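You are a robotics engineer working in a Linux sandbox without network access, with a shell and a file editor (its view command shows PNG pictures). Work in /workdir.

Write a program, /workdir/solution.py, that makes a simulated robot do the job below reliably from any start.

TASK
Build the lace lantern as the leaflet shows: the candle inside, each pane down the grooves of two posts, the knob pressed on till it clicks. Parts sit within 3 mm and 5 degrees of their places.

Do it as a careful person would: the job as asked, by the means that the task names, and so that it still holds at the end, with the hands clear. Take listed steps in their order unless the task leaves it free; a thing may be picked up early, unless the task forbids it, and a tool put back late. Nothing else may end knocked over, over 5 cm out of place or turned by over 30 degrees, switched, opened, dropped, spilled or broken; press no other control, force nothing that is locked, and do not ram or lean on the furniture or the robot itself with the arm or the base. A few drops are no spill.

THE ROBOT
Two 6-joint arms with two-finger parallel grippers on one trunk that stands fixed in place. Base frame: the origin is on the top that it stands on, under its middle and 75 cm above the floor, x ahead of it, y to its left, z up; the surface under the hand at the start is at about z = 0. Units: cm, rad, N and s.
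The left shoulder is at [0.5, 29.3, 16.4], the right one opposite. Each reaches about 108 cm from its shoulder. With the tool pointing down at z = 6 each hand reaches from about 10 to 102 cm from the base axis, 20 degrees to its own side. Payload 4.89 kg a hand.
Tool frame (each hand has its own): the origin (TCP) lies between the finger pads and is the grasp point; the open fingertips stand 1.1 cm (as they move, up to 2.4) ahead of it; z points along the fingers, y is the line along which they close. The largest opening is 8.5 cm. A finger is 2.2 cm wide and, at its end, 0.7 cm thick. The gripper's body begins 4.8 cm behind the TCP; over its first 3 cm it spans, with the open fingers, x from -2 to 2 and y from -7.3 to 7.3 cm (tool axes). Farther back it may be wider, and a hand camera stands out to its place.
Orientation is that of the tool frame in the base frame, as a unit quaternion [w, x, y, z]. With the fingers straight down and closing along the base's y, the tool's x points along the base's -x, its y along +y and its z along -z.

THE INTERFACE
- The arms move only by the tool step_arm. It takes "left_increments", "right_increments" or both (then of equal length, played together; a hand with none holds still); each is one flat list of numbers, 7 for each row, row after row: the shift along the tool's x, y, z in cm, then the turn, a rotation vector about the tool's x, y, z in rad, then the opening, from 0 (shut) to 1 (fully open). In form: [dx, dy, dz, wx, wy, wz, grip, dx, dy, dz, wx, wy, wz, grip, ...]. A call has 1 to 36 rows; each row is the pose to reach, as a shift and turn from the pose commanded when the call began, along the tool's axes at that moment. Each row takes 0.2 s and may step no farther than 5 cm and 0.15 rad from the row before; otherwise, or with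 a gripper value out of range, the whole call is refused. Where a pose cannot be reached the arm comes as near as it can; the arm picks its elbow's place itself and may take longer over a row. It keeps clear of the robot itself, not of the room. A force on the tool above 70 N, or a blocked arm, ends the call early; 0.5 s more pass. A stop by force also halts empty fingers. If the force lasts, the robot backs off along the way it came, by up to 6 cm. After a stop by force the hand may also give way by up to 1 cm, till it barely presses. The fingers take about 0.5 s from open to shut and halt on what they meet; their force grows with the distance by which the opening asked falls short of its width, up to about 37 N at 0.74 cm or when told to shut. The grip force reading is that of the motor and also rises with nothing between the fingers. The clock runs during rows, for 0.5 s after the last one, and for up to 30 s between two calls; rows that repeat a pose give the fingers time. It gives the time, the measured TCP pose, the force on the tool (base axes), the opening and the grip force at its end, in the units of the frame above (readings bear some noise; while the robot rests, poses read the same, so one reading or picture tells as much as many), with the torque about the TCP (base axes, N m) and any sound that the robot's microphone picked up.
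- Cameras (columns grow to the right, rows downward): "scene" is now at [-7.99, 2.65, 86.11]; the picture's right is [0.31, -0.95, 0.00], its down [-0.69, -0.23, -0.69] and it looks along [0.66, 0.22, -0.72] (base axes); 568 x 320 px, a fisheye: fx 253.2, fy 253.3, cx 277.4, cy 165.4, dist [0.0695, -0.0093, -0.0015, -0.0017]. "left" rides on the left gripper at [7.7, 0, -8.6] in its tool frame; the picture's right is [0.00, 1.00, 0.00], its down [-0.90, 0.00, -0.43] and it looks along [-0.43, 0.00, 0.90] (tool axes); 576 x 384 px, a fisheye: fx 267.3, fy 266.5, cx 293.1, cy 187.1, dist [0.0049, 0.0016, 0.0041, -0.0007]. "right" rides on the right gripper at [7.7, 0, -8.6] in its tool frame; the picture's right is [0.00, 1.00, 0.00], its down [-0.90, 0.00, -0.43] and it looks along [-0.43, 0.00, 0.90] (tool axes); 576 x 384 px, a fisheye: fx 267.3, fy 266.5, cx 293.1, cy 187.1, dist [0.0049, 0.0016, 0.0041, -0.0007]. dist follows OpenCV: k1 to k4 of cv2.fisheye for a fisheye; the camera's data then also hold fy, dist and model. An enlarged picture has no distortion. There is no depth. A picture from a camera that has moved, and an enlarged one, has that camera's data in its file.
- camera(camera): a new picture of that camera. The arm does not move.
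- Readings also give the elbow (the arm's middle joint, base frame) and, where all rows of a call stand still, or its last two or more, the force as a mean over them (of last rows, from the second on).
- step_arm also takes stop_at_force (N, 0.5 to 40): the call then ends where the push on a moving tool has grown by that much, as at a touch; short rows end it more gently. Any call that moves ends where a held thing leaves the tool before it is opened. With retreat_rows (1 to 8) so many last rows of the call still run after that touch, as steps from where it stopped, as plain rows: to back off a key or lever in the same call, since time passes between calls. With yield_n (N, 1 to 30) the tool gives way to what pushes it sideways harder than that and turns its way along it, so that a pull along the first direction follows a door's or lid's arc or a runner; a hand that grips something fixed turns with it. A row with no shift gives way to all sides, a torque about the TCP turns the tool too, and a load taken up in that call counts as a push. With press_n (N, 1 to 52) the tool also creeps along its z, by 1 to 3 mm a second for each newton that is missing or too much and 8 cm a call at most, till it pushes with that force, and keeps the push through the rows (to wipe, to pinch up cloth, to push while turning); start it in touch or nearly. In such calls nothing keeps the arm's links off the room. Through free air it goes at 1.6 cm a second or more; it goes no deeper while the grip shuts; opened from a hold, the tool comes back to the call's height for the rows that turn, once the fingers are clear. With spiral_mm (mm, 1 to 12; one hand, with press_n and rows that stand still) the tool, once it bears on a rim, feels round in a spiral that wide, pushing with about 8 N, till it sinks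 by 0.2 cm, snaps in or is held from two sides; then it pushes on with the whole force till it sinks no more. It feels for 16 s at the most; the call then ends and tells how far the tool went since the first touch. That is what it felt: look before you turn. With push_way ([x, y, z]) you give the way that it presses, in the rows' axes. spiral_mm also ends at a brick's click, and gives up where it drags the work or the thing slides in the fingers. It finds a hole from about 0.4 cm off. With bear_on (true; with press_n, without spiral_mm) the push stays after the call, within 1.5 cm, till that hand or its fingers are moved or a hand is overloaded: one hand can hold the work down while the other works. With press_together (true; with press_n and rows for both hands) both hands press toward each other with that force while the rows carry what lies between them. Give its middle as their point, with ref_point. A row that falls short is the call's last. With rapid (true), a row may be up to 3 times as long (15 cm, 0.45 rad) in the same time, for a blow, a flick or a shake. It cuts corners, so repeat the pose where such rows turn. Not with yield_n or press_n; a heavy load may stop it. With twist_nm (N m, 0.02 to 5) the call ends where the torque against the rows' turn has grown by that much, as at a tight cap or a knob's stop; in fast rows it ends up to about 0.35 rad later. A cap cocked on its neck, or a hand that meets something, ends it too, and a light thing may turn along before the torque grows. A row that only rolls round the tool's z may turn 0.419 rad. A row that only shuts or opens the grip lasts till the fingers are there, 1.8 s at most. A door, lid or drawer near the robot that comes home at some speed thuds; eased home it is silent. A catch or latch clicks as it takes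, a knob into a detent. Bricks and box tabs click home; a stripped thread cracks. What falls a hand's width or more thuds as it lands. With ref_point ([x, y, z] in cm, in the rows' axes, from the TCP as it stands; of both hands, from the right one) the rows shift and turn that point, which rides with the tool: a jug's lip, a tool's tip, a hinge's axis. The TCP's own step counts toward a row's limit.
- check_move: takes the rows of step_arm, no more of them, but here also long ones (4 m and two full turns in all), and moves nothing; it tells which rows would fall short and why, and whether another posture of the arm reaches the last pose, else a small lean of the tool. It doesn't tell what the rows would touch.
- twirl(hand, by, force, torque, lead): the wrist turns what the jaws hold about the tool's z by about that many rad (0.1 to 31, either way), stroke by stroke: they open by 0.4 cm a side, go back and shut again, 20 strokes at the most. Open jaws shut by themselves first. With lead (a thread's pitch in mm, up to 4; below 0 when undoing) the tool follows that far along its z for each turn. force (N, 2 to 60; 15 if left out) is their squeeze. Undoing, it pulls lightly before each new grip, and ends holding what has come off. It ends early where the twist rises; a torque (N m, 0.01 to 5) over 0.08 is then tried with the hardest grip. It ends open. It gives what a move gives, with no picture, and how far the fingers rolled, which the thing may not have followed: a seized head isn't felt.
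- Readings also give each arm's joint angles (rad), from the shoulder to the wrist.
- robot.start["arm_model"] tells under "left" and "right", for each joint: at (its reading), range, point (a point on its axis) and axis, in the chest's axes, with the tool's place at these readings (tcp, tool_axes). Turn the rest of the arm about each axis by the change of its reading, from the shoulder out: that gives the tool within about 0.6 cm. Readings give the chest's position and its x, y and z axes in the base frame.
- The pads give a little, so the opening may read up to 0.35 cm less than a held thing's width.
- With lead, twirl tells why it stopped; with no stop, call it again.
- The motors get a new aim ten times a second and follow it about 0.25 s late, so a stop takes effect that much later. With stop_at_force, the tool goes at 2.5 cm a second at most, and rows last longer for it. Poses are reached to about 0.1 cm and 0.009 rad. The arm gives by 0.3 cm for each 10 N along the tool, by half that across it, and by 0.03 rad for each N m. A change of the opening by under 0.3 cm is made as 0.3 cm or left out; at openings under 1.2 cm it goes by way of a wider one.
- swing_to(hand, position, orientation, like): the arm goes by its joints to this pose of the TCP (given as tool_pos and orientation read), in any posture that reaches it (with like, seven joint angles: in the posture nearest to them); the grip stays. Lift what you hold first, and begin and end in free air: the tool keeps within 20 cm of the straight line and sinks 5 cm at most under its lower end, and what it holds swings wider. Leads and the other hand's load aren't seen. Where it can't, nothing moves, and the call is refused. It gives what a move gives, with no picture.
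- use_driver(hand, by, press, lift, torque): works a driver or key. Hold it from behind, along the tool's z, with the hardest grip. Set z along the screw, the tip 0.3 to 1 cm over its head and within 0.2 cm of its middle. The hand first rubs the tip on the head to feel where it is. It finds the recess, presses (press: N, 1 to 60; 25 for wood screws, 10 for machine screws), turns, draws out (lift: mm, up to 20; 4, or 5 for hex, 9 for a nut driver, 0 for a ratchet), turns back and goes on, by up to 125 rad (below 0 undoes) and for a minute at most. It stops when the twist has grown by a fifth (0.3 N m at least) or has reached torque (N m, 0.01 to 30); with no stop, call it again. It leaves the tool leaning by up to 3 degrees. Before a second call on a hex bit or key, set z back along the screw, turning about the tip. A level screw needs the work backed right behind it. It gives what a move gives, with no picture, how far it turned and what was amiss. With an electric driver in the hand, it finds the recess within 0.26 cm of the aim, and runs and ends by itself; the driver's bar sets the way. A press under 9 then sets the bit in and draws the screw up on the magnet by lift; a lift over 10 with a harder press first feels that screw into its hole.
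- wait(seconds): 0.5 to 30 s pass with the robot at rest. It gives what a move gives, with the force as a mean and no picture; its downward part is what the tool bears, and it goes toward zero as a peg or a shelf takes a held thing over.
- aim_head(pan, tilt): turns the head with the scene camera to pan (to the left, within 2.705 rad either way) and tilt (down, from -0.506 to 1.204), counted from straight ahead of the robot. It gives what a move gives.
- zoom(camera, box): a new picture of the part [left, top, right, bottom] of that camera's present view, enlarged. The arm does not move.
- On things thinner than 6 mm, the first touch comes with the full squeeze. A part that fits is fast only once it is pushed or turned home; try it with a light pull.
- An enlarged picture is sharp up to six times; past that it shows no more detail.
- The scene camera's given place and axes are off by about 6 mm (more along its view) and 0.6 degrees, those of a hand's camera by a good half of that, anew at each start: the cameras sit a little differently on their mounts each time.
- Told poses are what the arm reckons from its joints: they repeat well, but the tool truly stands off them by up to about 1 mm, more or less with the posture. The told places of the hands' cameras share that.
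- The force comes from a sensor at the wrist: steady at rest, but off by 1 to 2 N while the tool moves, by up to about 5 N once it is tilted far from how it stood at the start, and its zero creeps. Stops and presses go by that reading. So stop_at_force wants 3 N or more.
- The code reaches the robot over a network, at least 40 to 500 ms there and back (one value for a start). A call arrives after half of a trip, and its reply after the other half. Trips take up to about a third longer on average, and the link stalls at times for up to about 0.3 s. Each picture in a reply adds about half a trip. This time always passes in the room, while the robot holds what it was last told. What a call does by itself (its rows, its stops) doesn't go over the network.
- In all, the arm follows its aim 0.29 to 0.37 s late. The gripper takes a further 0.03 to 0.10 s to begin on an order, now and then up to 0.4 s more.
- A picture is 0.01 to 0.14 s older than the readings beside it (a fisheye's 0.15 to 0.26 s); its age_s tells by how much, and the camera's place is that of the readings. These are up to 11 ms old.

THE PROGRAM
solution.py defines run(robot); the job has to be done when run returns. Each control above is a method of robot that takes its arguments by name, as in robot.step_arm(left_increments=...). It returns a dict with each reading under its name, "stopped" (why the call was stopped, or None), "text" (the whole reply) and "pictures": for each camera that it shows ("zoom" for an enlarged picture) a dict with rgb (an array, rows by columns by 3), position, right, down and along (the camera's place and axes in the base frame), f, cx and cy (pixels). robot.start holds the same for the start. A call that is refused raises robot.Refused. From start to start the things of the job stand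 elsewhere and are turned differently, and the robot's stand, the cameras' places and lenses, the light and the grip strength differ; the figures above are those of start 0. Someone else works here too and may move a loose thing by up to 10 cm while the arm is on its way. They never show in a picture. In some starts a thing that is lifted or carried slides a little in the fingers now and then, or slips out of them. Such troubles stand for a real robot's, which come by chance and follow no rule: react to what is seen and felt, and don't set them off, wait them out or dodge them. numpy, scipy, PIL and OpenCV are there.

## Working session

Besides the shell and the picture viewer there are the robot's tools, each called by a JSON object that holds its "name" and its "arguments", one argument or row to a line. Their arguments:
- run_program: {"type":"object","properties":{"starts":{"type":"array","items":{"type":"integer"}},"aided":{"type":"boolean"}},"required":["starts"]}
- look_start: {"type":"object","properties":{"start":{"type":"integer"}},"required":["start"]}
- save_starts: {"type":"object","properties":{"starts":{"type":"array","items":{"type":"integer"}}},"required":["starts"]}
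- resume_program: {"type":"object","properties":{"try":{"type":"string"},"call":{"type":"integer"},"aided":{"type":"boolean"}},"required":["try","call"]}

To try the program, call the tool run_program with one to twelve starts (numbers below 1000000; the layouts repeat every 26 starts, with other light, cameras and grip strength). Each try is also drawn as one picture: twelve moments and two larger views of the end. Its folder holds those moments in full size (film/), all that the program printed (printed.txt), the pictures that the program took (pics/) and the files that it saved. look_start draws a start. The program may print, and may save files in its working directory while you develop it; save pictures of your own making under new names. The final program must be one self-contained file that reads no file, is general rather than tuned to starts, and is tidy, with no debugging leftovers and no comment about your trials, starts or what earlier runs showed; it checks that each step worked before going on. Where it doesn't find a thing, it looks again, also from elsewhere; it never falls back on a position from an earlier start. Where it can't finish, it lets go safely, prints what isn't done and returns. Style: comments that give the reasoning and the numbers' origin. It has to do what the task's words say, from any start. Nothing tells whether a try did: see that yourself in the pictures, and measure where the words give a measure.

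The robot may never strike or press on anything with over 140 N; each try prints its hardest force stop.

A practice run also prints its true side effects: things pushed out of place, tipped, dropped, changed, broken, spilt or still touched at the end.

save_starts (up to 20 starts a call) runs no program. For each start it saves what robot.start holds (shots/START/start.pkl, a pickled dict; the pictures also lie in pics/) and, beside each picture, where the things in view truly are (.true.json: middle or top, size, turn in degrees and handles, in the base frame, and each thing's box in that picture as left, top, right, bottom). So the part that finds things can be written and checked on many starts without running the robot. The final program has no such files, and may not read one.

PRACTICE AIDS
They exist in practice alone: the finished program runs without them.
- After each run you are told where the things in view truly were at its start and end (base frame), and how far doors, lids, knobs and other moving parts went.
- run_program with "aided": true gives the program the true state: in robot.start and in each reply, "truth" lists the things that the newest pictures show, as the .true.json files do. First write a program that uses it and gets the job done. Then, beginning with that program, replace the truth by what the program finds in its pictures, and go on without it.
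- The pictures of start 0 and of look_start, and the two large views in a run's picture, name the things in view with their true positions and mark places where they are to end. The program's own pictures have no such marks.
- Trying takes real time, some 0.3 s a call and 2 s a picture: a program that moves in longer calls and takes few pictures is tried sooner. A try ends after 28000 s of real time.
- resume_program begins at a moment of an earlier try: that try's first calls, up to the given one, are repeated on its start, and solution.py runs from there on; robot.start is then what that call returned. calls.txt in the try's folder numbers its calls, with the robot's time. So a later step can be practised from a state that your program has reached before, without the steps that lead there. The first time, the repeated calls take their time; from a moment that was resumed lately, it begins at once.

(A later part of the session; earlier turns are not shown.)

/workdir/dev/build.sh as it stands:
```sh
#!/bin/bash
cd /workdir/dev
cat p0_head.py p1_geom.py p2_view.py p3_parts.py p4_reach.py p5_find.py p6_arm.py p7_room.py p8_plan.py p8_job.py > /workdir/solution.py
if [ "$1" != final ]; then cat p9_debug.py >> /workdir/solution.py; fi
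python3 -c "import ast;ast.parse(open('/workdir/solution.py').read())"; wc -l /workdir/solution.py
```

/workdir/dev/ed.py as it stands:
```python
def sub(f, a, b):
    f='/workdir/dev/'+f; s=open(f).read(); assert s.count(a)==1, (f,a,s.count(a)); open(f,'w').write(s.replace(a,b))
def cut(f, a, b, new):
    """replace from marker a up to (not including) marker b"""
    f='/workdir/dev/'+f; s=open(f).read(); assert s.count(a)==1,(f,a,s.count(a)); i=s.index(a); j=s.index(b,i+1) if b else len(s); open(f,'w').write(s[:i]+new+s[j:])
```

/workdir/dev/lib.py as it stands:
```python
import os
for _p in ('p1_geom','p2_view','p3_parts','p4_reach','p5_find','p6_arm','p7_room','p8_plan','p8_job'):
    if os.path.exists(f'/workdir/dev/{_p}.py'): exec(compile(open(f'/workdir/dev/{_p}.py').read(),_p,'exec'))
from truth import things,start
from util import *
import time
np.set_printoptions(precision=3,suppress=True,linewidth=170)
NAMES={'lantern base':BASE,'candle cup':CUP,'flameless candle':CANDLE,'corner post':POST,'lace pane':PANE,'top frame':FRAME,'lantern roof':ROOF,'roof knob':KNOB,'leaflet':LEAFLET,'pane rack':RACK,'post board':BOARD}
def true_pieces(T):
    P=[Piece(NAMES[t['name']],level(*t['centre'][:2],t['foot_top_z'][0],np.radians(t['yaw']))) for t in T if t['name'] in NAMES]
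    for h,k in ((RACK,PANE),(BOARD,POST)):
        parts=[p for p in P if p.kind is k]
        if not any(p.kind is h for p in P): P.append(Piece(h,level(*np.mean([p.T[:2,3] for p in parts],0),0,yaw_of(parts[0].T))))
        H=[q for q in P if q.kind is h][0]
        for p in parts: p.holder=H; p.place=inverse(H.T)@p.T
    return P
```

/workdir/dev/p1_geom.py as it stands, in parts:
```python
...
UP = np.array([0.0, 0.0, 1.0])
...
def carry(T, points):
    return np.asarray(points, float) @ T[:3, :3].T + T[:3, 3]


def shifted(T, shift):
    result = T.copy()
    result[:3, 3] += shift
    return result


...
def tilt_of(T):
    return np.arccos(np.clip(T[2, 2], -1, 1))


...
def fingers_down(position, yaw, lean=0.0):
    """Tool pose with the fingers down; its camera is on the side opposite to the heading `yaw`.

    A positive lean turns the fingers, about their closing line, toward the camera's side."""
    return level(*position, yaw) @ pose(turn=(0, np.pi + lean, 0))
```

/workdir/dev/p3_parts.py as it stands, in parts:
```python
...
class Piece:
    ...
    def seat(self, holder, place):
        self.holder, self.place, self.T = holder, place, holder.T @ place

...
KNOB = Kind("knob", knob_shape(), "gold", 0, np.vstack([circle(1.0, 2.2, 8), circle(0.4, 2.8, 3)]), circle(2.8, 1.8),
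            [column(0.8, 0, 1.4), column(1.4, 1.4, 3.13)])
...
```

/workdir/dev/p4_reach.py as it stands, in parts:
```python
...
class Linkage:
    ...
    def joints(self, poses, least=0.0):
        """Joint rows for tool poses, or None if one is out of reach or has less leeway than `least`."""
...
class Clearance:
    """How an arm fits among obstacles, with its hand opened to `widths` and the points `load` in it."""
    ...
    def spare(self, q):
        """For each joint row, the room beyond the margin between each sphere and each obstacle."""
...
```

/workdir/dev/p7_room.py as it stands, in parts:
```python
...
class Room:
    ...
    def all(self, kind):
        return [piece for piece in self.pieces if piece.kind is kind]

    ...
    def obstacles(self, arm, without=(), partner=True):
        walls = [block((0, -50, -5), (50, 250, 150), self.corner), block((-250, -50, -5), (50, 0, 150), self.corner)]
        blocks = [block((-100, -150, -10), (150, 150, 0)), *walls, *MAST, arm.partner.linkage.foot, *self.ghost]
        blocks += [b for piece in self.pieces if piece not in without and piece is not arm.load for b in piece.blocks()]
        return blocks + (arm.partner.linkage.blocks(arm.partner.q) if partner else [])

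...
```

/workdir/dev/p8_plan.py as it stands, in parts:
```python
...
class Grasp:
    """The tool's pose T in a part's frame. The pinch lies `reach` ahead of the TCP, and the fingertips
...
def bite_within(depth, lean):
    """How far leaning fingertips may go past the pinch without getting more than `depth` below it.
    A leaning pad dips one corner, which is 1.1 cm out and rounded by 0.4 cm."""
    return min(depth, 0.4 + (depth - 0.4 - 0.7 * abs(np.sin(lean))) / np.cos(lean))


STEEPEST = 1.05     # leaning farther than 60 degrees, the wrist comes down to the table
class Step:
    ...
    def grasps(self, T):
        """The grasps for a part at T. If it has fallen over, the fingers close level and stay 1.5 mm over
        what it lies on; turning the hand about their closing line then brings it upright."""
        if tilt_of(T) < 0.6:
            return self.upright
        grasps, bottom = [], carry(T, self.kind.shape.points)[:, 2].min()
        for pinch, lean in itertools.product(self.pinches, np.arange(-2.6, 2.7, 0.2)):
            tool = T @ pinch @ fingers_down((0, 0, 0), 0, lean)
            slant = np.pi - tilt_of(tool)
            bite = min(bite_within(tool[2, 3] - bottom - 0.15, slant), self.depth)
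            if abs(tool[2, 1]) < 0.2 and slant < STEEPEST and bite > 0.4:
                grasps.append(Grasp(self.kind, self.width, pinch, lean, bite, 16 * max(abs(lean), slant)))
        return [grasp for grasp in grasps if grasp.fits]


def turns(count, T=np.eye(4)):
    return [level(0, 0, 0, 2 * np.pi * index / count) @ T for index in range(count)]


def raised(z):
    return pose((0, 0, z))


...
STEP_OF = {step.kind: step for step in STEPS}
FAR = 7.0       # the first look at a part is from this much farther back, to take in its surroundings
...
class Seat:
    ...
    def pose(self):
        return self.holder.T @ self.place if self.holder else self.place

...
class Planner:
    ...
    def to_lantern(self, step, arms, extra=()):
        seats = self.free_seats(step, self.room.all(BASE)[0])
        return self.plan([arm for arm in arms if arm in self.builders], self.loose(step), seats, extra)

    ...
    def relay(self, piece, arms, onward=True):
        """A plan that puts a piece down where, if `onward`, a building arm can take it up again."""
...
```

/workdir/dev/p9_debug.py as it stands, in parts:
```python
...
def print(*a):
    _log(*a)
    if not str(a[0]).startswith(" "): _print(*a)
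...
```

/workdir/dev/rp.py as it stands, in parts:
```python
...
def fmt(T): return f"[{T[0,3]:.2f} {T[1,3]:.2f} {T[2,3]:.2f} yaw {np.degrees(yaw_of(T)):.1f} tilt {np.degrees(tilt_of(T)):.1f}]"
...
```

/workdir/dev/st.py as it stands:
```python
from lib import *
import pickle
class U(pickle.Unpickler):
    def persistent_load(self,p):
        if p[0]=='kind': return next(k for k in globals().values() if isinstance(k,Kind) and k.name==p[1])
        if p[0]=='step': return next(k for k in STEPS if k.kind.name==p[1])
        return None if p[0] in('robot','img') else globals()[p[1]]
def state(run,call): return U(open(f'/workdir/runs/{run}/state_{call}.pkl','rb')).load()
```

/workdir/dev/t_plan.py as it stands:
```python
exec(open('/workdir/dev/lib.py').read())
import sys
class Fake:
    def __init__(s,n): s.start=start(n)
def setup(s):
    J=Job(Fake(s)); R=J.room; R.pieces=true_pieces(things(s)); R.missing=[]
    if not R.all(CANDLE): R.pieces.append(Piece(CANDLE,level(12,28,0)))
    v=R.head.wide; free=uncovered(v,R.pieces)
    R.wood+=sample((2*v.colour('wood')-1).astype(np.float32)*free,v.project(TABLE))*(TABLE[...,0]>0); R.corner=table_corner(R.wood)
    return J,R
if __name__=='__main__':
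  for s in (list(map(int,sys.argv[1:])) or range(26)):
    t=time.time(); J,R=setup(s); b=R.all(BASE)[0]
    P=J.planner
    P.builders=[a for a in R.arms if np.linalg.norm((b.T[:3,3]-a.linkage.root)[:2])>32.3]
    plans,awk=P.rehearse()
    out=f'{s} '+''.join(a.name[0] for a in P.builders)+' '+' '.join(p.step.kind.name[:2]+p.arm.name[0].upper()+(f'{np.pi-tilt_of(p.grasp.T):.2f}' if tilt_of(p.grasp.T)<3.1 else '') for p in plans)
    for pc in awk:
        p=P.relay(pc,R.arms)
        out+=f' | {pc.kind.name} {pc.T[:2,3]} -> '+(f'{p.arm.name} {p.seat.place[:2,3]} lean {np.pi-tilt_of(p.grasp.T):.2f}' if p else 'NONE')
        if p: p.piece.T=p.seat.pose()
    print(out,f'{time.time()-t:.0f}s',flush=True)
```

```bash
cd /workdir/dev; cat > t_k.py <<'E'
exec(open('/workdir/dev/rp.py').read())
J=state('031_start84',383); room=J.room; P=J.planner; K=room.all(KNOB)[0]; step=STEP_OF[KNOB]
print([a.name for a in P.builders], fmt(K.T), K.T[:3,2])
names=['table','wall','wall']+['mast']*5+['foot']+[p.kind.name for p in room.pieces if p is not K for b in p.blocks()]+['self']
for arm in room.arms:
    blocks=room.obstacles(arm,[K],partner=False); cl=Clearance(arm.linkage,blocks,[step.width,step.opening],0.08)
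    for g in step.grasps(K.T):
        T=K.T@g.T; poses=[T@raised(-g.back-FAR),T@raised(-g.back),T,shifted(T,step.rise*UP)]
        q=arm.linkage.joints(poses)
        if q is None: print(arm.name,f'{g.lean:.1f} slant {np.pi-tilt_of(T):.2f} x {T[:2,0].round(1)} unreachable'); continue
        sp=cl.spare(q); i=np.unravel_index(sp.argmin(),sp.shape); f=sp[:,cl.bulky:]; j=np.unravel_index(f.argmin(),f.shape)
        print(arm.name,f'{g.lean:.1f} slant {np.pi-tilt_of(T):.2f} x {T[:2,0].round(1)} worst {sp.min():.2f} row {i[0]} sphere {i[1]} {names[i[2]]} | fingers {f.min():.2f} {names[j[2]]}')
E
python3 t_k.py
```

```text
['left'] [30.20 -42.47 1.54 yaw 136.8 tilt 91.1] [-0.729  0.684 -0.02 ]
left 0.6 slant 0.99 x [-0.4  0.4] worst -5.83 row 2 sphere 12 mast | fingers -0.92 post
left 0.8 slant 0.79 x [-0.5  0.5] worst -5.50 row 1 sphere 24 roof | fingers -0.10 frame
left 1.0 slant 0.59 x [-0.6  0.6] worst -5.50 row 2 sphere 27 roof | fingers 0.19 table
left 1.2 slant 0.39 x [-0.7  0.6] worst -2.63 row 2 sphere 29 roof | fingers 0.19 table
left 1.4 slant 0.19 x [-0.7  0.7] worst -1.93 row 2 sphere 12 mast | fingers 0.18 table
left 1.6 slant 0.01 x [-0.7  0.7] worst -1.16 row 3 sphere 12 mast | fingers 0.18 table
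left 1.8 slant 0.21 x [-0.7  0.7] unreachable
left 2.0 slant 0.41 x [-0.7  0.6] unreachable
left 2.2 slant 0.61 x [-0.6  0.6] unreachable
left 2.4 slant 0.81 x [-0.5  0.5] unreachable
left 2.6 slant 1.01 x [-0.4  0.4] unreachable
left -2.6 slant 1.01 x [ 0.4 -0.4] unreachable
left -2.4 slant 0.81 x [ 0.5 -0.5] unreachable
left -2.2 slant 0.61 x [ 0.6 -0.6] unreachable
left -2.0 slant 0.41 x [ 0.7 -0.6] unreachable
left -1.8 slant 0.21 x [ 0.7 -0.7] unreachable
left -1.6 slant 0.01 x [ 0.7 -0.7] worst -1.16 row 3 sphere 12 mast | fingers 0.18 table
left -1.4 slant 0.19 x [ 0.7 -0.7] worst -1.93 row 2 sphere 12 mast | fingers 0.18 table
left -1.2 slant 0.39 x [ 0.7 -0.6] worst -2.63 row 2 sphere 29 roof | fingers 0.19 table
left -1.0 slant 0.59 x [ 0.6 -0.6] worst -5.50 row 2 sphere 27 roof | fingers 0.19 table
left -0.8 slant 0.79 x [ 0.5 -0.5] worst -5.50 row 1 sphere 24 roof | fingers -0.10 frame
left -0.6 slant 0.99 x [ 0.4 -0.4] worst -5.83 row 2 sphere 12 mast | fingers -0.92 post
right 0.6 slant 0.99 x [-0.4  0.4] unreachable
right 0.8 slant 0.79 x [-0.5  0.5] unreachable
right 1.0 slant 0.59 x [-0.6  0.6] unreachable
right 1.2 slant 0.39 x [-0.7  0.6] unreachable
right 1.4 slant 0.19 x [-0.7  0.7] unreachable
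right 1.6 slant 0.01 x [-0.7  0.7] unreachable
right 1.8 slant 0.21 x [-0.7  0.7] worst -3.39 row 2 sphere 3 frame | fingers 0.18 table
right 2.0 slant 0.41 x [-0.7  0.6] worst -3.20 row 2 sphere 3 frame | fingers 0.19 table
right 2.2 slant 0.61 x [-0.6  0.6] worst -3.08 row 2 sphere 3 frame | fingers 0.19 table
right 2.4 slant 0.81 x [-0.5  0.5] worst -2.99 row 2 sphere 3 frame | fingers 0.20 table
right 2.6 slant 1.01 x [-0.4  0.4] worst -2.93 row 2 sphere 3 frame | fingers 0.19 table
right -2.6 slant 1.01 x [ 0.4 -0.4] unreachable
right -2.4 slant 0.81 x [ 0.5 -0.5] unreachable
right -2.2 slant 0.61 x [ 0.6 -0.6] unreachable
right -2.0 slant 0.41 x [ 0.7 -0.6] unreachable
right -1.8 slant 0.21 x [ 0.7 -0.7] unreachable
right -1.6 slant 0.01 x [ 0.7 -0.7] unreachable
right -1.4 slant 0.19 x [ 0.7 -0.7] unreachable
right -1.2 slant 0.39 x [ 0.7 -0.6] unreachable
right -1.0 slant 0.59 x [ 0.6 -0.6] unreachable
right -0.8 slant 0.79 x [ 0.5 -0.5] unreachable
right -0.6 slant 0.99 x [ 0.4 -0.4] unreachable
```

```bash
cd /workdir/dev; cat > e5.py <<'E'
from ed import *
cut('p8_plan.py','        """The grasps for a part at T.','def turns(','''        """The grasps for a part at T. If it has fallen over, the fingers close about level and stay 1.5 mm
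        over what it lies on; turning the hand about their closing line then brings it upright."""
        if tilt_of(T) < 0.6:
            return self.upright
        grasps, bottom = [], carry(T, self.kind.shape.points)[:, 2].min()
        pinches = self.pinches if self.kind.period else turns(24, self.pinches[0])
        for pinch, lean in itertools.product(pinches, np.arange(-2.6, 2.7, 0.2)):
            tool = T @ pinch @ fingers_down((0, 0, 0), 0, lean)
            slant, skew = np.pi - tilt_of(tool), abs(tool[2, 1])
            depth = tool[2, 3] - bottom - 0.15 - skew * (self.opening / 2 + 0.45)       # for the lower finger
            bite = min(bite_within(depth, np.arctan2(tool[2, 0], -tool[2, 2])), self.depth)
            if skew < 0.3 and slant < STEEPEST and bite > 0.35:
                grasps.append(Grasp(self.kind, self.width, pinch, lean, bite, 16 * (max(abs(lean), slant) + skew)))
        return [grasp for grasp in grasps if grasp.fits]


''')
E
python3 e5.py; python3 t_k.py | grep -v unreach; cat >> t_k.py <<'E'
t=time.time(); p=P.to_lantern(step,room.arms); print(p and (p.arm.name,p.grasp.lean),time.time()-t)
t=time.time(); p=P.relay(K,room.arms); print(p and (p.arm.name,p.grasp.lean,fmt(p.seat.pose())),time.time()-t)
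E
python3 t_k.py | tail -2
```

```text
['left'] [30.20 -42.47 1.54 yaw 136.8 tilt 91.1] [-0.729  0.684 -0.02 ]
left 0.6 slant 0.99 x [-0.4  0.4] worst -5.83 row 2 sphere 12 mast | fingers -0.92 post
left 0.8 slant 0.79 x [-0.5  0.5] worst -5.50 row 1 sphere 24 roof | fingers -0.10 frame
left 1.0 slant 0.59 x [-0.6  0.6] worst -5.50 row 2 sphere 27 roof | fingers 0.19 table
left 1.2 slant 0.39 x [-0.7  0.6] worst -2.63 row 2 sphere 29 roof | fingers 0.19 table
left 1.4 slant 0.19 x [-0.7  0.7] worst -1.93 row 2 sphere 12 mast | fingers 0.18 table
left 1.6 slant 0.01 x [-0.7  0.7] worst -1.16 row 3 sphere 12 mast | fingers 0.18 table
left 1.6 slant 0.26 x [-0.7  0.7] worst 0.04 row 2 sphere 65 pane rack | fingers 0.04 pane rack
left -1.6 slant 0.01 x [ 0.7 -0.7] worst -1.16 row 3 sphere 12 mast | fingers 0.18 table
left -1.4 slant 0.19 x [ 0.7 -0.7] worst -1.93 row 2 sphere 12 mast | fingers 0.18 table
left -1.2 slant 0.39 x [ 0.7 -0.6] worst -2.63 row 2 sphere 29 roof | fingers 0.19 table
left -1.0 slant 0.59 x [ 0.6 -0.6] worst -5.50 row 2 sphere 27 roof | fingers 0.19 table
left -0.8 slant 0.79 x [ 0.5 -0.5] worst -5.50 row 1 sphere 24 roof | fingers -0.10 frame
left -0.6 slant 0.99 x [ 0.4 -0.4] worst -5.83 row 2 sphere 12 mast | fingers -0.92 post
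left -1.6 slant 0.26 x [ 0.7 -0.7] worst 0.04 row 2 sphere 60 pane rack | fingers 0.04 pane rack
right 1.8 slant 0.21 x [-0.7  0.7] worst -3.39 row 2 sphere 3 frame | fingers 0.18 table
right 2.0 slant 0.41 x [-0.7  0.6] worst -3.20 row 2 sphere 3 frame | fingers 0.19 table
right 2.2 slant 0.61 x [-0.6  0.6] worst -3.08 row 2 sphere 3 frame | fingers 0.19 table
right 2.4 slant 0.81 x [-0.5  0.5] worst -2.99 row 2 sphere 3 frame | fingers 0.20 table
right 2.6 slant 1.01 x [-0.4  0.4] worst -2.93 row 2 sphere 3 frame | fingers 0.19 table
right 1.6 slant 0.26 x [-0.7  0.7] worst -5.42 row 1 sphere 3 frame | fingers 0.04 pane rack
right -1.6 slant 0.26 x [ 0.7 -0.7] worst -5.42 row 1 sphere 3 frame | fingers 0.04 pane rack
('left', np.float64(1.6000000000000036)) 0.05414438247680664
('left', np.float64(1.6000000000000036), '[28.50 -47.50 0.40 yaw 14.4 tilt 31.5]') 0.8220796585083008
```

```bash
cd /workdir/dev; ./build.sh
```

```text
2545 /workdir/solution.py
```

{"name": "resume_program", "arguments": {
  "try": "030_start84",
  "call": 327
}}

```text
start 84: the program ran to its end; ended at 603 s after 65 calls; force stops 0; side effects: none; picture: runs/032_start84/film.png
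truly, at the start (base frame, cm): lantern base middle [17.1, -19.0, 1.1], turned -3.0 degrees; candle cup middle [9.3, 3.8, 0.9], turned 158.0 degrees; flameless candle middle [45.8, 26.7, 3.2], turned 77.0 degrees; corner post middle [23.4, 4.3, 8.0], turned -67.0 degrees; lace pane middle [31.5, -34.3, 6.6], turned -46.0 degrees; corner post middle [28.9, 6.7, 8.0], turned 23.0 degrees; lace pane middle [34.7, -31.1, 6.6], turned -46.0 degrees; corner post middle [25.7, -1.2, 8.0], turned -67.0 degrees; lace pane middle [38.0, -28.0, 6.6], turned -46.0 degrees; corner post middle [31.3, 1.2, 8.0], turned -157.0 degrees; lace pane middle [41.2, -24.9, 6.6], turned -46.0 degrees; top frame middle [39.5, 9.6, 0.6], turned -75.0 degrees; lantern roof middle [30.1, -59.0, 3.5], turned -42.0 degrees; roof knob middle [33.9, -46.0, 1.6], turned 24.0 degrees; leaflet middle [61.5, -9.4, 13.3], turned -87.0 degrees; post board middle [27.3, 2.7, 1.1], turned -67.0 degrees
truly, at the end (base frame, cm): lantern base middle [17.1, -19.0, 1.1], turned -3.0 degrees; corner post middle [11.7, -24.0, 8.0], turned -3.0 degrees; lace pane middle [17.3, -13.9, 8.2], turned -3.0 degrees; corner post middle [12.1, -13.6, 8.0], turned -92.0 degrees; lace pane middle [12.0, -18.8, 8.2], turned -92.0 degrees; top frame middle [17.1, -19.0, 14.8], turned -93.0 degrees; lantern roof middle [17.1, -19.1, 18.1], turned -3.0 degrees; roof knob middle [17.1, -19.1, 22.2], turned 34.0 degrees; pane rack middle [36.4, -29.6, 1.5], turned -46.0 degrees; post board middle [27.3, 2.7, 1.1], turned -67.0 degrees
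Trying again: the knob isn't where it was.
The lantern is built, and the knob has clicked.
END real 55 cpu 9 pics 26
```

```bash
cd /workdir/dev; rm -f resume.txt drop.txt; ./build.sh; timeout 550 python3 t_plan.py 2>&1 | cut -c1-200
```

```text
2545 /workdir/solution.py
0 lr cuR0.25 caR0.25 poR poR poR poR paR paR paR paR frR roR knR 2s
1 lr cuR0.25 caR poR poR poR poR paR paR paR paR frR roR knL 2s
2 lr cuR caR poR poR poR poR paR paR paR paR frR roR knR 2s
3 l cuL0.25 caL0.25 poL poL poL0.25 poL0.25 paL paL paL0.25 paL0.50 frL roL0.25 knL 1s
4 lr cuR0.50 caR poR poR poR poL paL paL paL paL frL roR knR0.25 2s
5 lr cuR caR poR poR poR poR paR paR paR paR frR roR knR 2s
6 l cuL0.50 caL poL poL poL poL paL paL paL paL frL knL0.25 | roof [ 30.1 -59. ] -> right [26.  27.5] lean 0.00 2s
7 lr cuR0.25 caR poR poR poR poR paR paR paR paR frR roR knL 2s
8 l cuL caL poL poL poL poL paL paL paL paL frL roL0.50 knL0.25 1s
9 lr cuR0.25 caR poR poR poR poR paR paR paR paL0.50 frL roR knR0.50 2s
10 lr cuR0.25 caR poR poR poR poR paR paR paR paL frL roR knR 2s
11 lr cuR0.50 caR poR poR poR poR paR paR paL paL frL roL knL0.25 2s
12 l cuL caL0.25 poL poL poL poL0.25 paL paL paL paL frL roL0.25 knL 1s
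13 lr cuR0.25 caL poL poL poL poL paL paL paL paL frL roL0.25 knL 3s
14 lr cuR caR0.25 poR poR poR poR paR paR paR paR frR roR knR0.25 3s
15 l cuL caL poL poL poL poL0.25 paL paL paL paL frL roL0.50 knL0.80 2s
16 lr cuL0.25 caL0.25 poL poL poL poL paL paL paL paL frL roL knL 3s
17 lr cuR caR poR poR poR poR paR paR paR paR frR roR knR0.25 3s
18 lr cuR0.25 caL poL poL poL poL paL paL paL paL frL roR knR0.50 2s
19 lr cuR caR0.25 poR poR poR poL paL paL paL paL frL roL knL0.50 2s
20 lr cuR caR poR poR poR poR paR paR paR paR frR roR knR 2s
21 lr cuR0.25 caL poL poL poL poR paR paR paR paR frR roR knR 3s
22 l cuL caL poL poL poL poL paL paL paL paL frL roL0.50 knL0.80 1s
23 lr cuR caR poR poR poR poR paR paR paR paR frR roR knR0.25 2s
24 lr cuL caL0.25 poL poL poL poL paL paL paL paL frL roR knR0.25 3s
25 lr cuL caR0.80 poR poR poR poR paR paR paR paR frR roR knR 3s
```

{"name": "run_program", "arguments": {
  "starts": [94,95,96,97,98,99,100,101,102,103,104,117]
}}

```text
start 94: the program ran to its end; ended at 492 s after 325 calls; force stops 0; side effects: none; picture: runs/033_start94/film.png
truly, at the start (base frame, cm): lantern base middle [30.5, -4.2, 1.1], turned -79.0 degrees; candle cup middle [23.6, 37.4, 0.9], turned 127.0 degrees; flameless candle middle [9.3, 6.1, 3.2], turned -159.0 degrees; corner post middle [18.6, 18.6, 8.0], turned -88.0 degrees; lace pane middle [28.9, -27.2, 6.6], turned -44.0 degrees; corner post middle [24.6, 18.8, 8.0], turned 2.0 degrees; lace pane middle [32.0, -24.0, 6.6], turned -44.0 degrees; corner post middle [18.9, 12.6, 8.0], turned -88.0 degrees; lace pane middle [35.2, -20.8, 6.6], turned -44.0 degrees; corner post middle [24.9, 12.8, 8.0], turned -178.0 degrees; lace pane middle [38.3, -17.5, 6.6],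 turned -44.0 degrees; top frame middle [38.2, 16.6, 0.6], turned -79.0 degrees; lantern roof middle [46.3, -33.5, 3.5], turned -128.0 degrees; roof knob middle [15.6, -11.8, 1.6], turned 140.0 degrees; leaflet middle [57.8, 6.1, 13.3], turned -88.0 degrees; pane rack middle [33.6, -22.4, 1.5], turned -44.0 degrees
truly, at the end (base frame, cm): lantern base middle [30.5, -4.2, 1.1], turned -79.0 degrees; candle cup middle [30.5, -4.2, 2.5], turned 108.0 degrees; flameless candle middle [30.5, -4.2, 5.6], turned 92.0 degrees; corner post middle [36.6, -8.3, 8.0], turned 101.0 degrees; lace pane middle [25.4, -5.2, 8.2], turned -79.0 degrees; corner post middle [26.4, -10.3, 8.0], turned 11.0 degrees; lace pane middle [35.6, -3.2, 8.2], turned -79.0 degrees; corner post middle [24.4, -0.1, 8.0], turned -79.0 degrees; lace pane middle [31.5, -9.3, 8.2], turned 11.0 degrees; corner post middle [34.6, 1.9, 8.0], turned -169.0 degrees; lace pane middle [29.5, 0.9, 8.2], turned 11.0 degrees; top frame middle [30.5, -4.2, 14.8], turned -79.0 degrees; lantern roof middle [30.6, -4.2, 18.1], turned -79.0 degrees; roof knob middle [30.6, -4.2, 22.2], turned 121.0 degrees; pane rack middle [33.6, -22.4, 1.5], turned -44.0 degrees; leaflet middle [57.8, 6.1, 13.3], turned -88.0 degrees
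The lantern is built, and the knob has clicked.
END real 504 cpu 64 pics 95

start 95: the program ran to its end; ended at 600 s after 379 calls; force stops 0; side effects: none; picture: runs/033_start95/film.png
truly, at the start (base frame, cm): lantern base middle [30.5, -11.3, 1.1], turned -79.0 degrees; candle cup middle [32.9, 32.1, 0.9], turned 149.0 degrees; flameless candle middle [26.4, 18.5, 3.2], turned 35.0 degrees; corner post middle [17.1, 11.5, 8.0], turned -106.0 degrees; lace pane middle [34.8, -32.0, 6.6], turned -75.0 degrees; corner post middle [22.9, 9.8, 8.0], turned -16.0 degrees; lace pane middle [39.2, -30.8, 6.6], turned -75.0 degrees; corner post middle [15.4, 5.7, 8.0], turned -106.0 degrees; lace pane middle [43.5, -29.7, 6.6], turned -75.0 degrees; corner post middle [21.2, 4.1, 8.0], turned 164.0 degrees; lace pane middle [47.9, -28.5, 6.6], turned -75.0 degrees; top frame middle [38.2, 9.6, 0.6], turned -79.0 degrees; lantern roof middle [44.9, -52.1, 3.5], turned 132.0 degrees; roof knob middle [23.3, -39.2, 1.6], turned 22.0 degrees; leaflet middle [59.6, -1.1, 13.3], turned -73.0 degrees; pane rack middle [41.3, -30.2, 1.5], turned -75.0 degrees
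truly, at the end (base frame, cm): lantern base middle [30.5, -11.3, 1.1], turned -79.0 degrees; corner post middle [26.4, -17.4, 8.0], turned 11.0 degrees; lace pane middle [31.5, -16.4, 8.2], turned 11.0 degrees; corner post middle [24.4, -7.2, 8.0], turned -78.0 degrees; lace pane middle [35.6, -10.3, 8.2], turned -79.0 degrees; corner post middle [34.6, -5.2, 8.0], turned -169.0 degrees; lace pane middle [29.5, -6.2, 8.2], turned 11.0 degrees; corner post middle [36.6, -15.4, 8.0], turned 101.0 degrees; lace pane middle [25.4, -12.2, 8.2], turned -79.0 degrees; top frame middle [30.5, -11.3, 14.8], turned -79.0 degrees; lantern roof middle [30.5, -11.3, 18.1], turned -79.0 degrees; roof knob middle [26.4, -36.7, 1.6], turned 24.0 degrees; pane rack middle [41.4, -30.2, 1.5], turned -75.0 degrees
Trying again: the roof isn't where it was.
Trying again: the knob left the fingers.
Stopped: can't find the knob again.
Not built in: knob.
END real 585 cpu 92 pics 124

start 96: the program ran to its end; ended at 558 s after 329 calls; force stops 0; side effects: none; picture: runs/033_start96/film.png
truly, at the start (base frame, cm): lantern base middle [17.8, -10.5, 1.1], turned 25.0 degrees; candle cup middle [16.5, 27.7, 0.9], turned 19.0 degrees; flameless candle middle [2.8, 15.7, 3.2], turned -152.0 degrees; corner post middle [18.9, 16.5, 8.0], turned -66.0 degrees; lace pane middle [31.7, -22.3, 6.6], turned -62.0 degrees; corner post middle [24.4, 18.9, 8.0], turned 24.0 degrees; lace pane middle [35.6, -20.2, 6.6], turned -62.0 degrees; corner post middle [21.3, 11.0, 8.0], turned -66.0 degrees; lace pane middle [39.6, -18.1, 6.6], turned -62.0 degrees; corner post middle [26.8, 13.4, 8.0], turned -156.0 degrees; lace pane middle [43.6, -15.9, 6.6], turned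 -62.0 degrees; top frame middle [38.2, 16.6, 0.6], turned -79.0 degrees; lantern roof middle [53.8, -33.1, 3.5], turned 126.0 degrees; leaflet middle [61.0, 2.2, 13.3], turned -77.0 degrees; pane rack middle [37.6, -19.1, 1.5], turned -62.0 degrees
truly, at the end (base frame, cm): lantern base middle [17.8, -10.5, 1.1], turned 25.0 degrees; candle cup middle [17.8, -10.4, 2.5], turned 45.0 degrees; flameless candle middle [17.9, -10.4, 5.6], turned -157.0 degrees; corner post middle [10.9, -8.0, 8.0], turned -66.0 degrees; lace pane middle [13.1, -12.7, 8.2], turned -65.0 degrees; corner post middle [15.3, -17.4, 8.0], turned 25.0 degrees; lace pane middle [22.5, -8.3, 8.2], turned -65.0 degrees; corner post middle [24.7, -13.0, 8.0], turned 115.0 degrees; lace pane middle [20.0, -15.2, 8.2], turned -155.0 degrees; corner post middle [20.3, -3.5, 8.0], turned -155.0 degrees; lace pane middle [15.7, -5.8, 8.2], turned -155.0 degrees; top frame middle [17.9, -10.5, 14.8], turned -155.0 degrees; lantern roof middle [17.8, -10.4, 18.1], turned -155.0 degrees; roof knob middle [17.8, -10.4, 22.2], turned -177.0 degrees; pane rack middle [37.6, -19.1, 1.5], turned -62.0 degrees
The lantern is built, and the knob has clicked.
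END real 529 cpu 64 pics 93

start 97: the program ran to its end; ended at 667 s after 438 calls; force stops 0; side effects: none; picture: runs/033_start97/film.png
truly, at the start (base frame, cm): lantern base middle [23.0, -4.8, 1.1], turned -50.0 degrees; candle cup middle [-0.3, 25.4, 0.9], turned 115.0 degrees; flameless candle middle [12.2, 29.6, 3.2], turned 118.0 degrees; corner post middle [10.7, 9.9, 8.0], turned -48.0 degrees; lace pane middle [20.3, -31.0, 6.6], turned -49.0 degrees; corner post middle [15.1, 13.9, 8.0], turned 42.0 degrees; lace pane middle [23.7, -28.0, 6.6], turned -49.0 degrees; corner post middle [14.7, 5.4, 8.0], turned -48.0 degrees; lace pane middle [27.1, -25.1, 6.6], turned -49.0 degrees; corner post middle [19.2, 9.4, 8.0], turned -138.0 degrees; lace pane middle [30.5, -22.1, 6.6], turned -49.0 degrees; top frame middle [28.9, 24.8, 0.6], turned 122.0 degrees; lantern roof middle [43.7, -31.4, 3.5], turned 24.0 degrees; roof knob middle [7.3, -4.9, 1.6], turned 47.0 degrees; leaflet middle [54.2, 1.8, 13.3], turned -79.0 degrees; pane rack middle [25.4, -26.5, 1.5], turned -49.0 degrees
truly, at the end (base frame, cm): lantern base middle [23.0, -4.8, 1.1], turned -50.0 degrees; corner post middle [22.4, -12.1, 8.0], turned 40.0 degrees; lace pane middle [19.6, -0.9, 8.2], turned 40.0 degrees; corner post middle [15.7, -4.2, 8.0], turned -49.0 degrees; lace pane middle [19.1, -8.2, 8.2], turned -50.0 degrees; corner post middle [23.7, 2.5, 8.0], turned -140.0 degrees; top frame middle [23.0, -4.9, 14.8], turned 40.0 degrees; lantern roof middle [23.0, -4.9, 18.1], turned 40.0 degrees; roof knob middle [8.0, -11.0, 1.4], turned 94.0 degrees; post board middle [14.8, 9.6, 1.1], turned -48.0 degrees; pane rack middle [25.5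, -26.5, 1.5], turned -49.0 degrees
Trying again: the knob left the fingers.
Trying again: the knob isn't where it was.
Trying again: the knob doesn't show in its place.
Trying again: the right arm can't take that way.
Trying again: the right arm can't take that way.
Trying again: the right arm can't take that way.
Trying again: the right arm can't take that way.
Trying again: the right arm can't take that way.
Stopped: the right arm can't take that way.
Not built in: knob.
END real 614 cpu 91 pics 132

start 98: the program ran to its end; ended at 460 s after 320 calls; force stops 0; side effects: none; picture: runs/033_start98/film.png
truly, at the start (base frame, cm): lantern base middle [30.5, -4.2, 1.1], turned -79.0 degrees; candle cup middle [21.5, 24.9, 0.9], turned -28.0 degrees; flameless candle middle [8.1, 22.3, 3.2], turned 60.0 degrees; corner post middle [11.5, 7.5, 8.0], turned -65.0 degrees; lace pane middle [27.0, -22.8, 6.6], turned -68.0 degrees; corner post middle [16.9, 10.1, 8.0], turned 25.0 degrees; lace pane middle [31.2, -21.1, 6.6], turned -68.0 degrees; corner post middle [14.0, 2.1, 8.0], turned -65.0 degrees; lace pane middle [35.4, -19.4, 6.6], turned -68.0 degrees; corner post middle [19.5, 4.7, 8.0], turned -155.0 degrees; lace pane middle [39.5, -17.7, 6.6], turned -68.0 degrees; top frame middle [38.2, 16.6, 0.6], turned -79.0 degrees; lantern roof middle [41.7, -41.9, 3.5], turned 85.0 degrees; roof knob middle [47.8, -27.3, 1.6], turned 137.0 degrees; leaflet middle [59.9, 0.0, 13.3], turned -80.0 degrees; pane rack middle [33.3, -20.3, 1.5], turned -68.0 degrees
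truly, at the end (base frame, cm): lantern base middle [30.5, -4.2, 1.1], turned -79.0 degrees; candle cup middle [30.5, -4.2, 2.5], turned -47.0 degrees; flameless candle middle [30.5, -4.2, 5.6], turned 11.0 degrees; corner post middle [36.6, -8.3, 8.0], turned 101.0 degrees; lace pane middle [31.5, -9.3, 8.2], turned -169.0 degrees; corner post middle [26.4, -10.3, 8.0], turned 11.0 degrees; lace pane middle [29.6, 0.9, 8.2], turned 11.0 degrees; corner post middle [24.4, -0.1, 8.0], turned -79.0 degrees; lace pane middle [25.4, -5.1, 8.2], turned -79.0 degrees; corner post middle [34.6, 1.9, 8.0], turned -169.0 degrees; lace pane middle [35.7, -3.1, 8.2], turned -79.0 degrees; top frame middle [30.6, -4.2, 14.8], turned -79.0 degrees; lantern roof middle [30.6, -4.2, 18.1], turned -169.0 degrees; roof knob middle [30.6, -4.2, 22.2], turned 178.0 degrees; pane rack middle [33.3, -20.3, 1.5], turned -68.0 degrees; post board middle [15.4, 6.1, 1.1], turned -65.0 degrees
The lantern is built, and the knob has clicked.
END real 460 cpu 61 pics 90

start 99: the program ran to its end; ended at 597 s after 337 calls; force stops 0; side effects: none; picture: runs/033_start99/film.png
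truly, at the start (base frame, cm): lantern base middle [14.6, -6.6, 1.1], turned -42.0 degrees; candle cup middle [23.6, 32.2, 0.9], turned -124.0 degrees; flameless candle middle [8.3, 8.1, 3.2], turned 36.0 degrees; corner post middle [17.1, 18.8, 8.0], turned -93.0 degrees; lace pane middle [25.9, -24.2, 6.6], turned -58.0 degrees; corner post middle [23.0, 18.5, 8.0], turned -3.0 degrees; lace pane middle [29.7, -21.8, 6.6], turned -58.0 degrees; corner post middle [16.7, 12.9, 8.0], turned -93.0 degrees; lace pane middle [33.5, -19.4, 6.6], turned -58.0 degrees; corner post middle [22.7, 12.5, 8.0], turned 177.0 degrees; lace pane middle [37.3, -17.0, 6.6], turned -58.0 degrees; top frame middle [37.4, 9.5, 0.6], turned -62.0 degrees; lantern roof middle [48.4, -25.2, 3.5], turned -51.0 degrees; roof knob middle [30.9, -4.3, 1.6], turned 104.0 degrees; leaflet middle [61.3, 1.8, 13.3], turned -79.0 degrees; pane rack middle [31.6, -20.6, 1.5], turned -58.0 degrees
truly, at the end (base frame, cm): lantern base middle [14.6, -6.6, 1.1], turned -42.0 degrees; candle cup middle [14.6, -6.6, 2.5], turned 156.0 degrees; flameless candle middle [14.6, -6.5, 5.6], turned 23.0 degrees; corner post middle [7.2, -6.9, 8.0], turned -42.0 degrees; lace pane middle [10.8, -3.1, 8.2], turned 48.0 degrees; corner post middle [14.9, -13.9, 8.0], turned 48.0 degrees; lace pane middle [18.5, -10.0, 8.2], turned -132.0 degrees; corner post middle [14.2, 0.8, 8.0], turned -132.0 degrees; lace pane middle [18.1, -2.7, 8.2], turned -42.0 degrees; corner post middle [21.9, -6.2, 8.0], turned 138.0 degrees; lace pane middle [11.1, -10.4, 8.2], turned -42.0 degrees; top frame middle [14.6, -6.6, 14.8], turned -42.0 degrees; lantern roof middle [14.7, -6.6, 18.1], turned -42.0 degrees;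 roof knob middle [14.7, -6.6, 22.2], turned 122.0 degrees; pane rack middle [31.7, -20.6, 1.5], turned -58.0 degrees; post board middle [19.9, 15.7, 1.1], turned -94.0 degrees
Trying again: the cup isn't where it was.
The lantern is built, and the knob has clicked.
END real 536 cpu 67 pics 98

start 100: the program ran to its end; ended at 603 s after 324 calls; force stops 0; side effects: none; picture: runs/033_start100/film.png
truly, at the start (base frame, cm): lantern base middle [21.0, -21.8, 1.1], turned 40.0 degrees; candle cup middle [11.4, 12.8, 0.9], turned -13.0 degrees; flameless candle middle [20.3, 17.6, 3.2], turned -91.0 degrees; corner post middle [24.1, 4.8, 8.0], turned -68.0 degrees; lace pane middle [32.5, -31.9, 6.6], turned -76.0 degrees; corner post middle [29.7, 7.1, 8.0], turned 22.0 degrees; lace pane middle [36.9, -30.9, 6.6], turned -76.0 degrees; corner post middle [26.4, -0.8, 8.0], turned -68.0 degrees; lace pane middle [41.3, -29.8, 6.6], turned -76.0 degrees; corner post middle [31.9, 1.5, 8.0], turned -158.0 degrees; lace pane middle [45.6, -28.7, 6.6], turned -76.0 degrees; top frame middle [44.4, 16.9, 0.6], turned -52.0 degrees; lantern roof middle [55.1, -44.4, 3.5], turned -49.0 degrees; roof knob middle [46.5, -51.6, 1.6], turned 23.0 degrees; post board middle [28.0, 3.1, 1.1], turned -68.0 degrees; leaflet middle [64.2, -10.1, 13.3], turned -75.0 degrees
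truly, at the end (base frame, cm): lantern base middle [21.0, -21.8, 1.1], turned 40.0 degrees; candle cup middle [20.9, -21.7, 2.5], turned -33.0 degrees; flameless candle middle [20.9, -21.7, 5.6], turned -112.0 degrees; corner post middle [28.3, -22.5, 8.0], turned 130.0 degrees; lace pane middle [24.9, -18.5, 8.2], turned -51.0 degrees; corner post middle [20.3, -29.1, 8.0], turned 39.0 degrees; lace pane middle [16.9, -25.1, 8.2], turned -50.0 degrees; corner post middle [13.6, -21.1, 8.0], turned -50.0 degrees; lace pane middle [17.6, -17.8, 8.2], turned -140.0 degrees; corner post middle [21.6, -14.5, 8.0], turned -140.0 degrees; lace pane middle [24.3, -25.8, 8.2], turned -140.0 degrees; top frame middle [21.0, -21.8, 14.8], turned -140.0 degrees; lantern roof middle [21.0, -21.8, 18.1], turned -50.0 degrees; roof knob middle [21.0, -21.8, 22.2], turned 2.0 degrees; pane rack middle [39.1, -30.3, 1.5], turned -76.0 degrees; post board middle [28.0, 3.1, 1.1], turned -68.0 degrees
The lantern is built, and the knob has clicked.
END real 534 cpu 60 pics 92

start 101: the program ran to its end; ended at 497 s after 326 calls; force stops 0; side effects: none; picture: runs/033_start101/film.png
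truly, at the start (base frame, cm): lantern base middle [30.5, -4.2, 1.1], turned -65.0 degrees; candle cup middle [7.0, 20.9, 0.9], turned 175.0 degrees; flameless candle middle [9.9, 30.2, 3.2], turned 90.0 degrees; corner post middle [18.5, 15.8, 8.0], turned -79.0 degrees; lace pane middle [28.9, -25.2, 6.6], turned -64.0 degrees; corner post middle [24.3, 17.0, 8.0], turned 11.0 degrees; lace pane middle [33.0, -23.2, 6.6], turned -64.0 degrees; corner post middle [19.6, 10.0, 8.0], turned -79.0 degrees; lace pane middle [37.0, -21.2, 6.6], turned -64.0 degrees; corner post middle [25.5, 11.1, 8.0], turned -169.0 degrees; lace pane middle [41.0, -19.2, 6.6], turned -64.0 degrees; top frame middle [33.7, 26.0, 0.6], turned 128.0 degrees; lantern roof middle [53.3, -39.5, 3.5], turned 114.0 degrees; roof knob middle [22.6, -29.6, 1.6], turned 158.0 degrees; leaflet middle [57.5, 0.7, 13.3], turned -76.0 degrees; pane rack middle [35.0, -22.2, 1.5], turned -64.0 degrees
truly, at the end (base frame, cm): lantern base middle [30.5, -4.2, 1.1], turned -65.0 degrees; flameless candle middle [30.6, -4.2, 5.6], turned 55.0 degrees; corner post middle [37.5, -6.6, 8.0], turned 116.0 degrees; lace pane middle [32.7, -8.8, 8.2], turned 25.0 degrees; corner post middle [28.1, -11.1, 8.0], turned 26.0 degrees; lace pane middle [28.3, 0.5, 8.2], turned 25.0 degrees; corner post middle [23.6, -1.7, 8.0], turned -65.0 degrees; lace pane middle [25.8, -6.4, 8.2], turned -65.0 degrees; corner post middle [33.0, 2.8, 8.0], turned -155.0 degrees; lace pane middle [35.2, -1.9, 8.2], turned -65.0 degrees; top frame middle [30.6, -4.1, 14.8], turned 115.0 degrees; lantern roof middle [30.6, -4.1, 18.1], turned -155.0 degrees; roof knob middle [30.6, -4.1, 22.2], turned -177.0 degrees;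 ribbon dispenser middle [11.8, 92.0, 2.9], turned -79.0 degrees; wooden rod middle [23.1, 94.2, 2.8], turned -169.0 degrees; rod rest middle [22.8, 95.6, 1.5], turned -79.0 degrees
The lantern is built, and the knob has clicked.
END real 498 cpu 62 pics 93

start 102: the program ran to its end; ended at 526 s after 322 calls; force stops 0; side effects: none; picture: runs/033_start102/film.png
truly, at the start (base frame, cm): lantern base middle [27.1, -8.1, 1.1], turned -73.0 degrees; candle cup middle [3.0, 15.4, 0.9], turned -26.0 degrees; flameless candle middle [7.8, -15.5, 3.2], turned 89.0 degrees; corner post middle [14.5, 12.1, 8.0], turned -64.0 degrees; lace pane middle [19.2, -27.5, 6.6], turned -98.0 degrees; corner post middle [19.8, 14.7, 8.0], turned 26.0 degrees; lace pane middle [23.7, -28.2, 6.6], turned -98.0 degrees; corner post middle [17.1, 6.7, 8.0], turned -64.0 degrees; lace pane middle [28.1, -28.8, 6.6], turned -98.0 degrees; corner post middle [22.5, 9.3, 8.0], turned -154.0 degrees; lace pane middle [32.6, -29.4, 6.6], turned -98.0 degrees; top frame middle [34.6, 13.1, 0.6], turned -79.0 degrees; lantern roof middle [48.8, -38.3, 3.5], turned 48.0 degrees; roof knob middle [26.1, -47.5, 1.6], turned 92.0 degrees; leaflet middle [55.0, -0.7, 13.3], turned -82.0 degrees; pane rack middle [25.9, -28.5, 1.5], turned -98.0 degrees
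truly, at the end (base frame, cm): lantern base middle [27.2, -8.1, 1.1], turned -73.0 degrees; corner post middle [33.6, -11.6, 8.0], turned 107.0 degrees; lace pane middle [32.2, -6.6, 8.2], turned -73.0 degrees; corner post middle [23.7, -14.5, 8.0], turned 17.0 degrees; lace pane middle [22.2, -9.5, 8.2], turned -73.0 degrees; corner post middle [20.7, -4.5, 8.0], turned -73.0 degrees; lace pane middle [28.7, -13.0, 8.2], turned -164.0 degrees; corner post middle [30.7, -1.6, 8.0], turned -163.0 degrees; lace pane middle [25.7, -3.0, 8.2], turned -164.0 degrees; top frame middle [27.2, -8.0, 14.8], turned -73.0 degrees; lantern roof middle [27.2, -8.0, 18.1], turned 106.0 degrees; roof knob middle [27.2, -8.0, 22.2], turned 168.0 degrees; leaflet middle [55.0, -0.7, 13.3], turned -82.0 degrees; post board middle [18.5, 10.7, 1.1], turned -64.0 degrees; pane rack middle [25.9, -28.5, 1.5], turned -98.0 degrees
The lantern is built, and the knob has clicked.
END real 501 cpu 62 pics 92

start 103: the program ran to its end; ended at 551 s after 364 calls; force stops 0; side effects: none; picture: runs/033_start103/film.png
truly, at the start (base frame, cm): lantern base middle [23.4, -4.2, 1.1], turned -79.0 degrees; candle cup middle [-8.2, 20.3, 0.9], turned -53.0 degrees; flameless candle middle [16.5, 37.4, 3.2], turned -68.0 degrees; corner post middle [11.3, 20.2, 8.0], turned -90.0 degrees; lace pane middle [7.5, -12.3, 6.6], turned -108.0 degrees; corner post middle [17.3, 20.1, 8.0], turned 0.0 degrees; lace pane middle [11.6, -13.7, 6.6], turned -108.0 degrees; corner post middle [11.3, 14.2, 8.0], turned -90.0 degrees; lace pane middle [14.4, -18.8, 6.6], turned -108.0 degrees; corner post middle [17.3, 14.1, 8.0], turned 180.0 degrees; lace pane middle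 [19.0, -19.4, 6.6], turned -108.0 degrees; top frame middle [31.1, 16.6, 0.6], turned -79.0 degrees; lantern roof middle [33.4, -37.7, 3.5], turned 100.0 degrees; roof knob middle [42.4, -23.6, 1.6], turned 64.0 degrees; leaflet middle [54.1, 0.5, 13.3], turned -80.0 degrees; post board middle [14.3, 17.1, 1.1], turned -90.0 degrees
truly, at the end (base frame, cm): lantern base middle [23.4, -4.2, 1.1], turned -79.0 degrees; flameless candle middle [23.5, -4.2, 5.6], turned -57.0 degrees; corner post middle [17.1, -0.2, 8.0], turned -79.0 degrees; lace pane middle [21.8, 5.0, 3.2], turned 161.0 degrees; corner post middle [19.2, -10.3, 8.0], turned 12.0 degrees; lace pane middle [28.6, -3.3, 8.2], turned -79.0 degrees; corner post middle [29.6, -8.4, 8.0], turned 101.0 degrees; lace pane middle [24.4, -9.3, 8.2], turned -169.0 degrees; corner post middle [27.6, 1.9, 8.0], turned -169.0 degrees; lace pane middle [18.1, -5.3, 8.2], turned -78.0 degrees; top frame middle [31.1, 16.7, 0.6], turned -79.0 degrees; lantern roof middle [33.4, -37.7, 3.5], turned 100.0 degrees; roof knob middle [42.4, -23.6, 1.6], turned 64.0 degrees; leaflet middle [54.1, 0.5, 13.3], turned -80.0 degrees
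Trying again: the right arm stopped short (None).
Trying again: the pane has turned in the fingers.
Trying again: the pane doesn't show in its place.
Trying again: no arm can bring the pane to the lantern.
Stopped: can't find the pane again.
Not built in: pane, frame, roof, knob.
END real 575 cpu 102 pics 123

start 104: the program ran to its end; ended at 555 s after 321 calls; force stops 0; side effects: none; picture: runs/033_start104/film.png
truly, at the start (base frame, cm): lantern base middle [30.0, -4.9, 1.1], turned -59.0 degrees; candle cup middle [21.5, 34.7, 0.9], turned -117.0 degrees; flameless candle middle [12.3, 28.4, 3.2], turned 175.0 degrees; corner post middle [11.4, 8.7, 8.0], turned -55.0 degrees; lace pane middle [27.3, -31.8, 6.6], turned -54.0 degrees; corner post middle [16.3, 12.2, 8.0], turned 35.0 degrees; lace pane middle [30.9, -29.2, 6.6], turned -54.0 degrees; corner post middle [14.8, 3.8, 8.0], turned -55.0 degrees; lace pane middle [34.6, -26.5, 6.6], turned -54.0 degrees; corner post middle [19.7, 7.2, 8.0], turned -145.0 degrees; lace pane middle [38.2, -23.9, 6.6], turned -54.0 degrees; top frame middle [38.2, 16.6, 0.6], turned -79.0 degrees; lantern roof middle [49.1, -40.3, 3.5], turned -32.0 degrees; roof knob middle [20.9, -14.7, 1.6], turned -156.0 degrees; leaflet middle [58.4, 5.2, 13.3], turned -80.0 degrees; pane rack middle [32.8, -27.8, 1.5], turned -54.0 degrees
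truly, at the end (base frame, cm): lantern base middle [30.0, -4.9, 1.1], turned -59.0 degrees; candle cup middle [30.0, -5.0, 2.5], turned -176.0 degrees; lace pane middle [32.6, -9.4, 8.2], turned 31.0 degrees; corner post middle [28.2, -12.1, 8.0], turned 31.0 degrees; lace pane middle [27.3, -0.4, 8.2], turned 31.0 degrees; corner post middle [22.8, -3.1, 8.0], turned -59.0 degrees; lace pane middle [25.5, -7.6, 8.2], turned -59.0 degrees; corner post middle [31.8, 2.2, 8.0], turned -149.0 degrees; lace pane middle [34.5, -2.3, 8.2], turned -59.0 degrees; top frame middle [30.0, -4.9, 14.8], turned -59.0 degrees; lantern roof middle [30.0, -4.9, 18.1], turned 31.0 degrees; roof knob middle [30.0, -4.9, 22.2], turned -155.0 degrees; leaflet middle [58.4, 5.2, 13.3], turned -80.0 degrees; post board middle [15.4, 7.9, 1.1], turned -55.0 degrees
Trying again: the right arm can't take that way.
The lantern is built, and the knob has clicked.
END real 518 cpu 62 pics 90

start 117: the program ran to its end; ended at 548 s after 370 calls; force stops 0; side effects: none; picture: runs/033_start117/film.png
truly, at the start (base frame, cm): lantern base middle [30.5, 2.8, 1.1], turned -79.0 degrees; candle cup middle [18.3, 32.6, 0.9], turned -80.0 degrees; flameless candle middle [49.4, 42.6, 3.2], turned 179.0 degrees; corner post middle [13.6, 18.9, 8.0], turned -98.0 degrees; lace pane middle [29.8, -24.8, 6.6], turned -48.0 degrees; corner post middle [19.5, 18.1, 8.0], turned -8.0 degrees; lace pane middle [33.1, -21.8, 6.6], turned -48.0 degrees; corner post middle [12.7, 13.0, 8.0], turned -98.0 degrees; lace pane middle [36.5, -18.8, 6.6], turned -48.0 degrees; corner post middle [18.7, 12.1, 8.0], turned 172.0 degrees; lace pane middle [39.8, -15.7, 6.6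], turned -48.0 degrees; top frame middle [38.2, 23.7, 0.6], turned -79.0 degrees; lantern roof middle [23.2, -38.4, 3.5], turned -178.0 degrees; roof knob middle [35.4, -32.1, 1.6], turned -103.0 degrees; leaflet middle [58.1, 5.2, 13.3], turned -81.0 degrees; pane rack middle [34.8, -20.3, 1.5], turned -48.0 degrees
truly, at the end (base frame, cm): lantern base middle [30.5, 2.8, 1.1], turned -79.0 degrees; candle cup middle [30.6, 2.8, 2.5], turned -96.0 degrees; flameless candle middle [30.5, 2.9, 5.6], turned 130.0 degrees; corner post middle [36.6, -1.3, 8.0], turned 101.0 degrees; lace pane middle [35.7, 3.9, 8.2], turned -79.0 degrees; corner post middle [26.4, -3.3, 8.0], turned 11.0 degrees; lace pane middle [31.6, -2.3, 8.2], turned 11.0 degrees; corner post middle [24.4, 7.0, 8.0], turned -79.0 degrees; lace pane middle [29.6, 7.9, 8.2], turned 11.0 degrees; corner post middle [34.6, 8.9, 8.0], turned -168.0 degrees; lace pane middle [25.4, 1.9, 8.2], turned -79.0 degrees; top frame middle [30.6, 2.9, 14.8], turned -79.0 degrees; lantern roof middle [30.5, 2.9, 18.1], turned -79.0 degrees; roof knob middle [30.5, 2.9, 22.2], turned -94.0 degrees; leaflet middle [58.1, 5.2, 13.3], turned -81.0 degrees; post board middle [16.1, 15.6, 1.1], turned -98.0 degrees
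Trying again: the right arm can't take that way.
Trying again: the frame left the fingers.
Trying again: the knob isn't where it was.
The lantern is built, and the knob has clicked.
END real 541 cpu 71 pics 104
```

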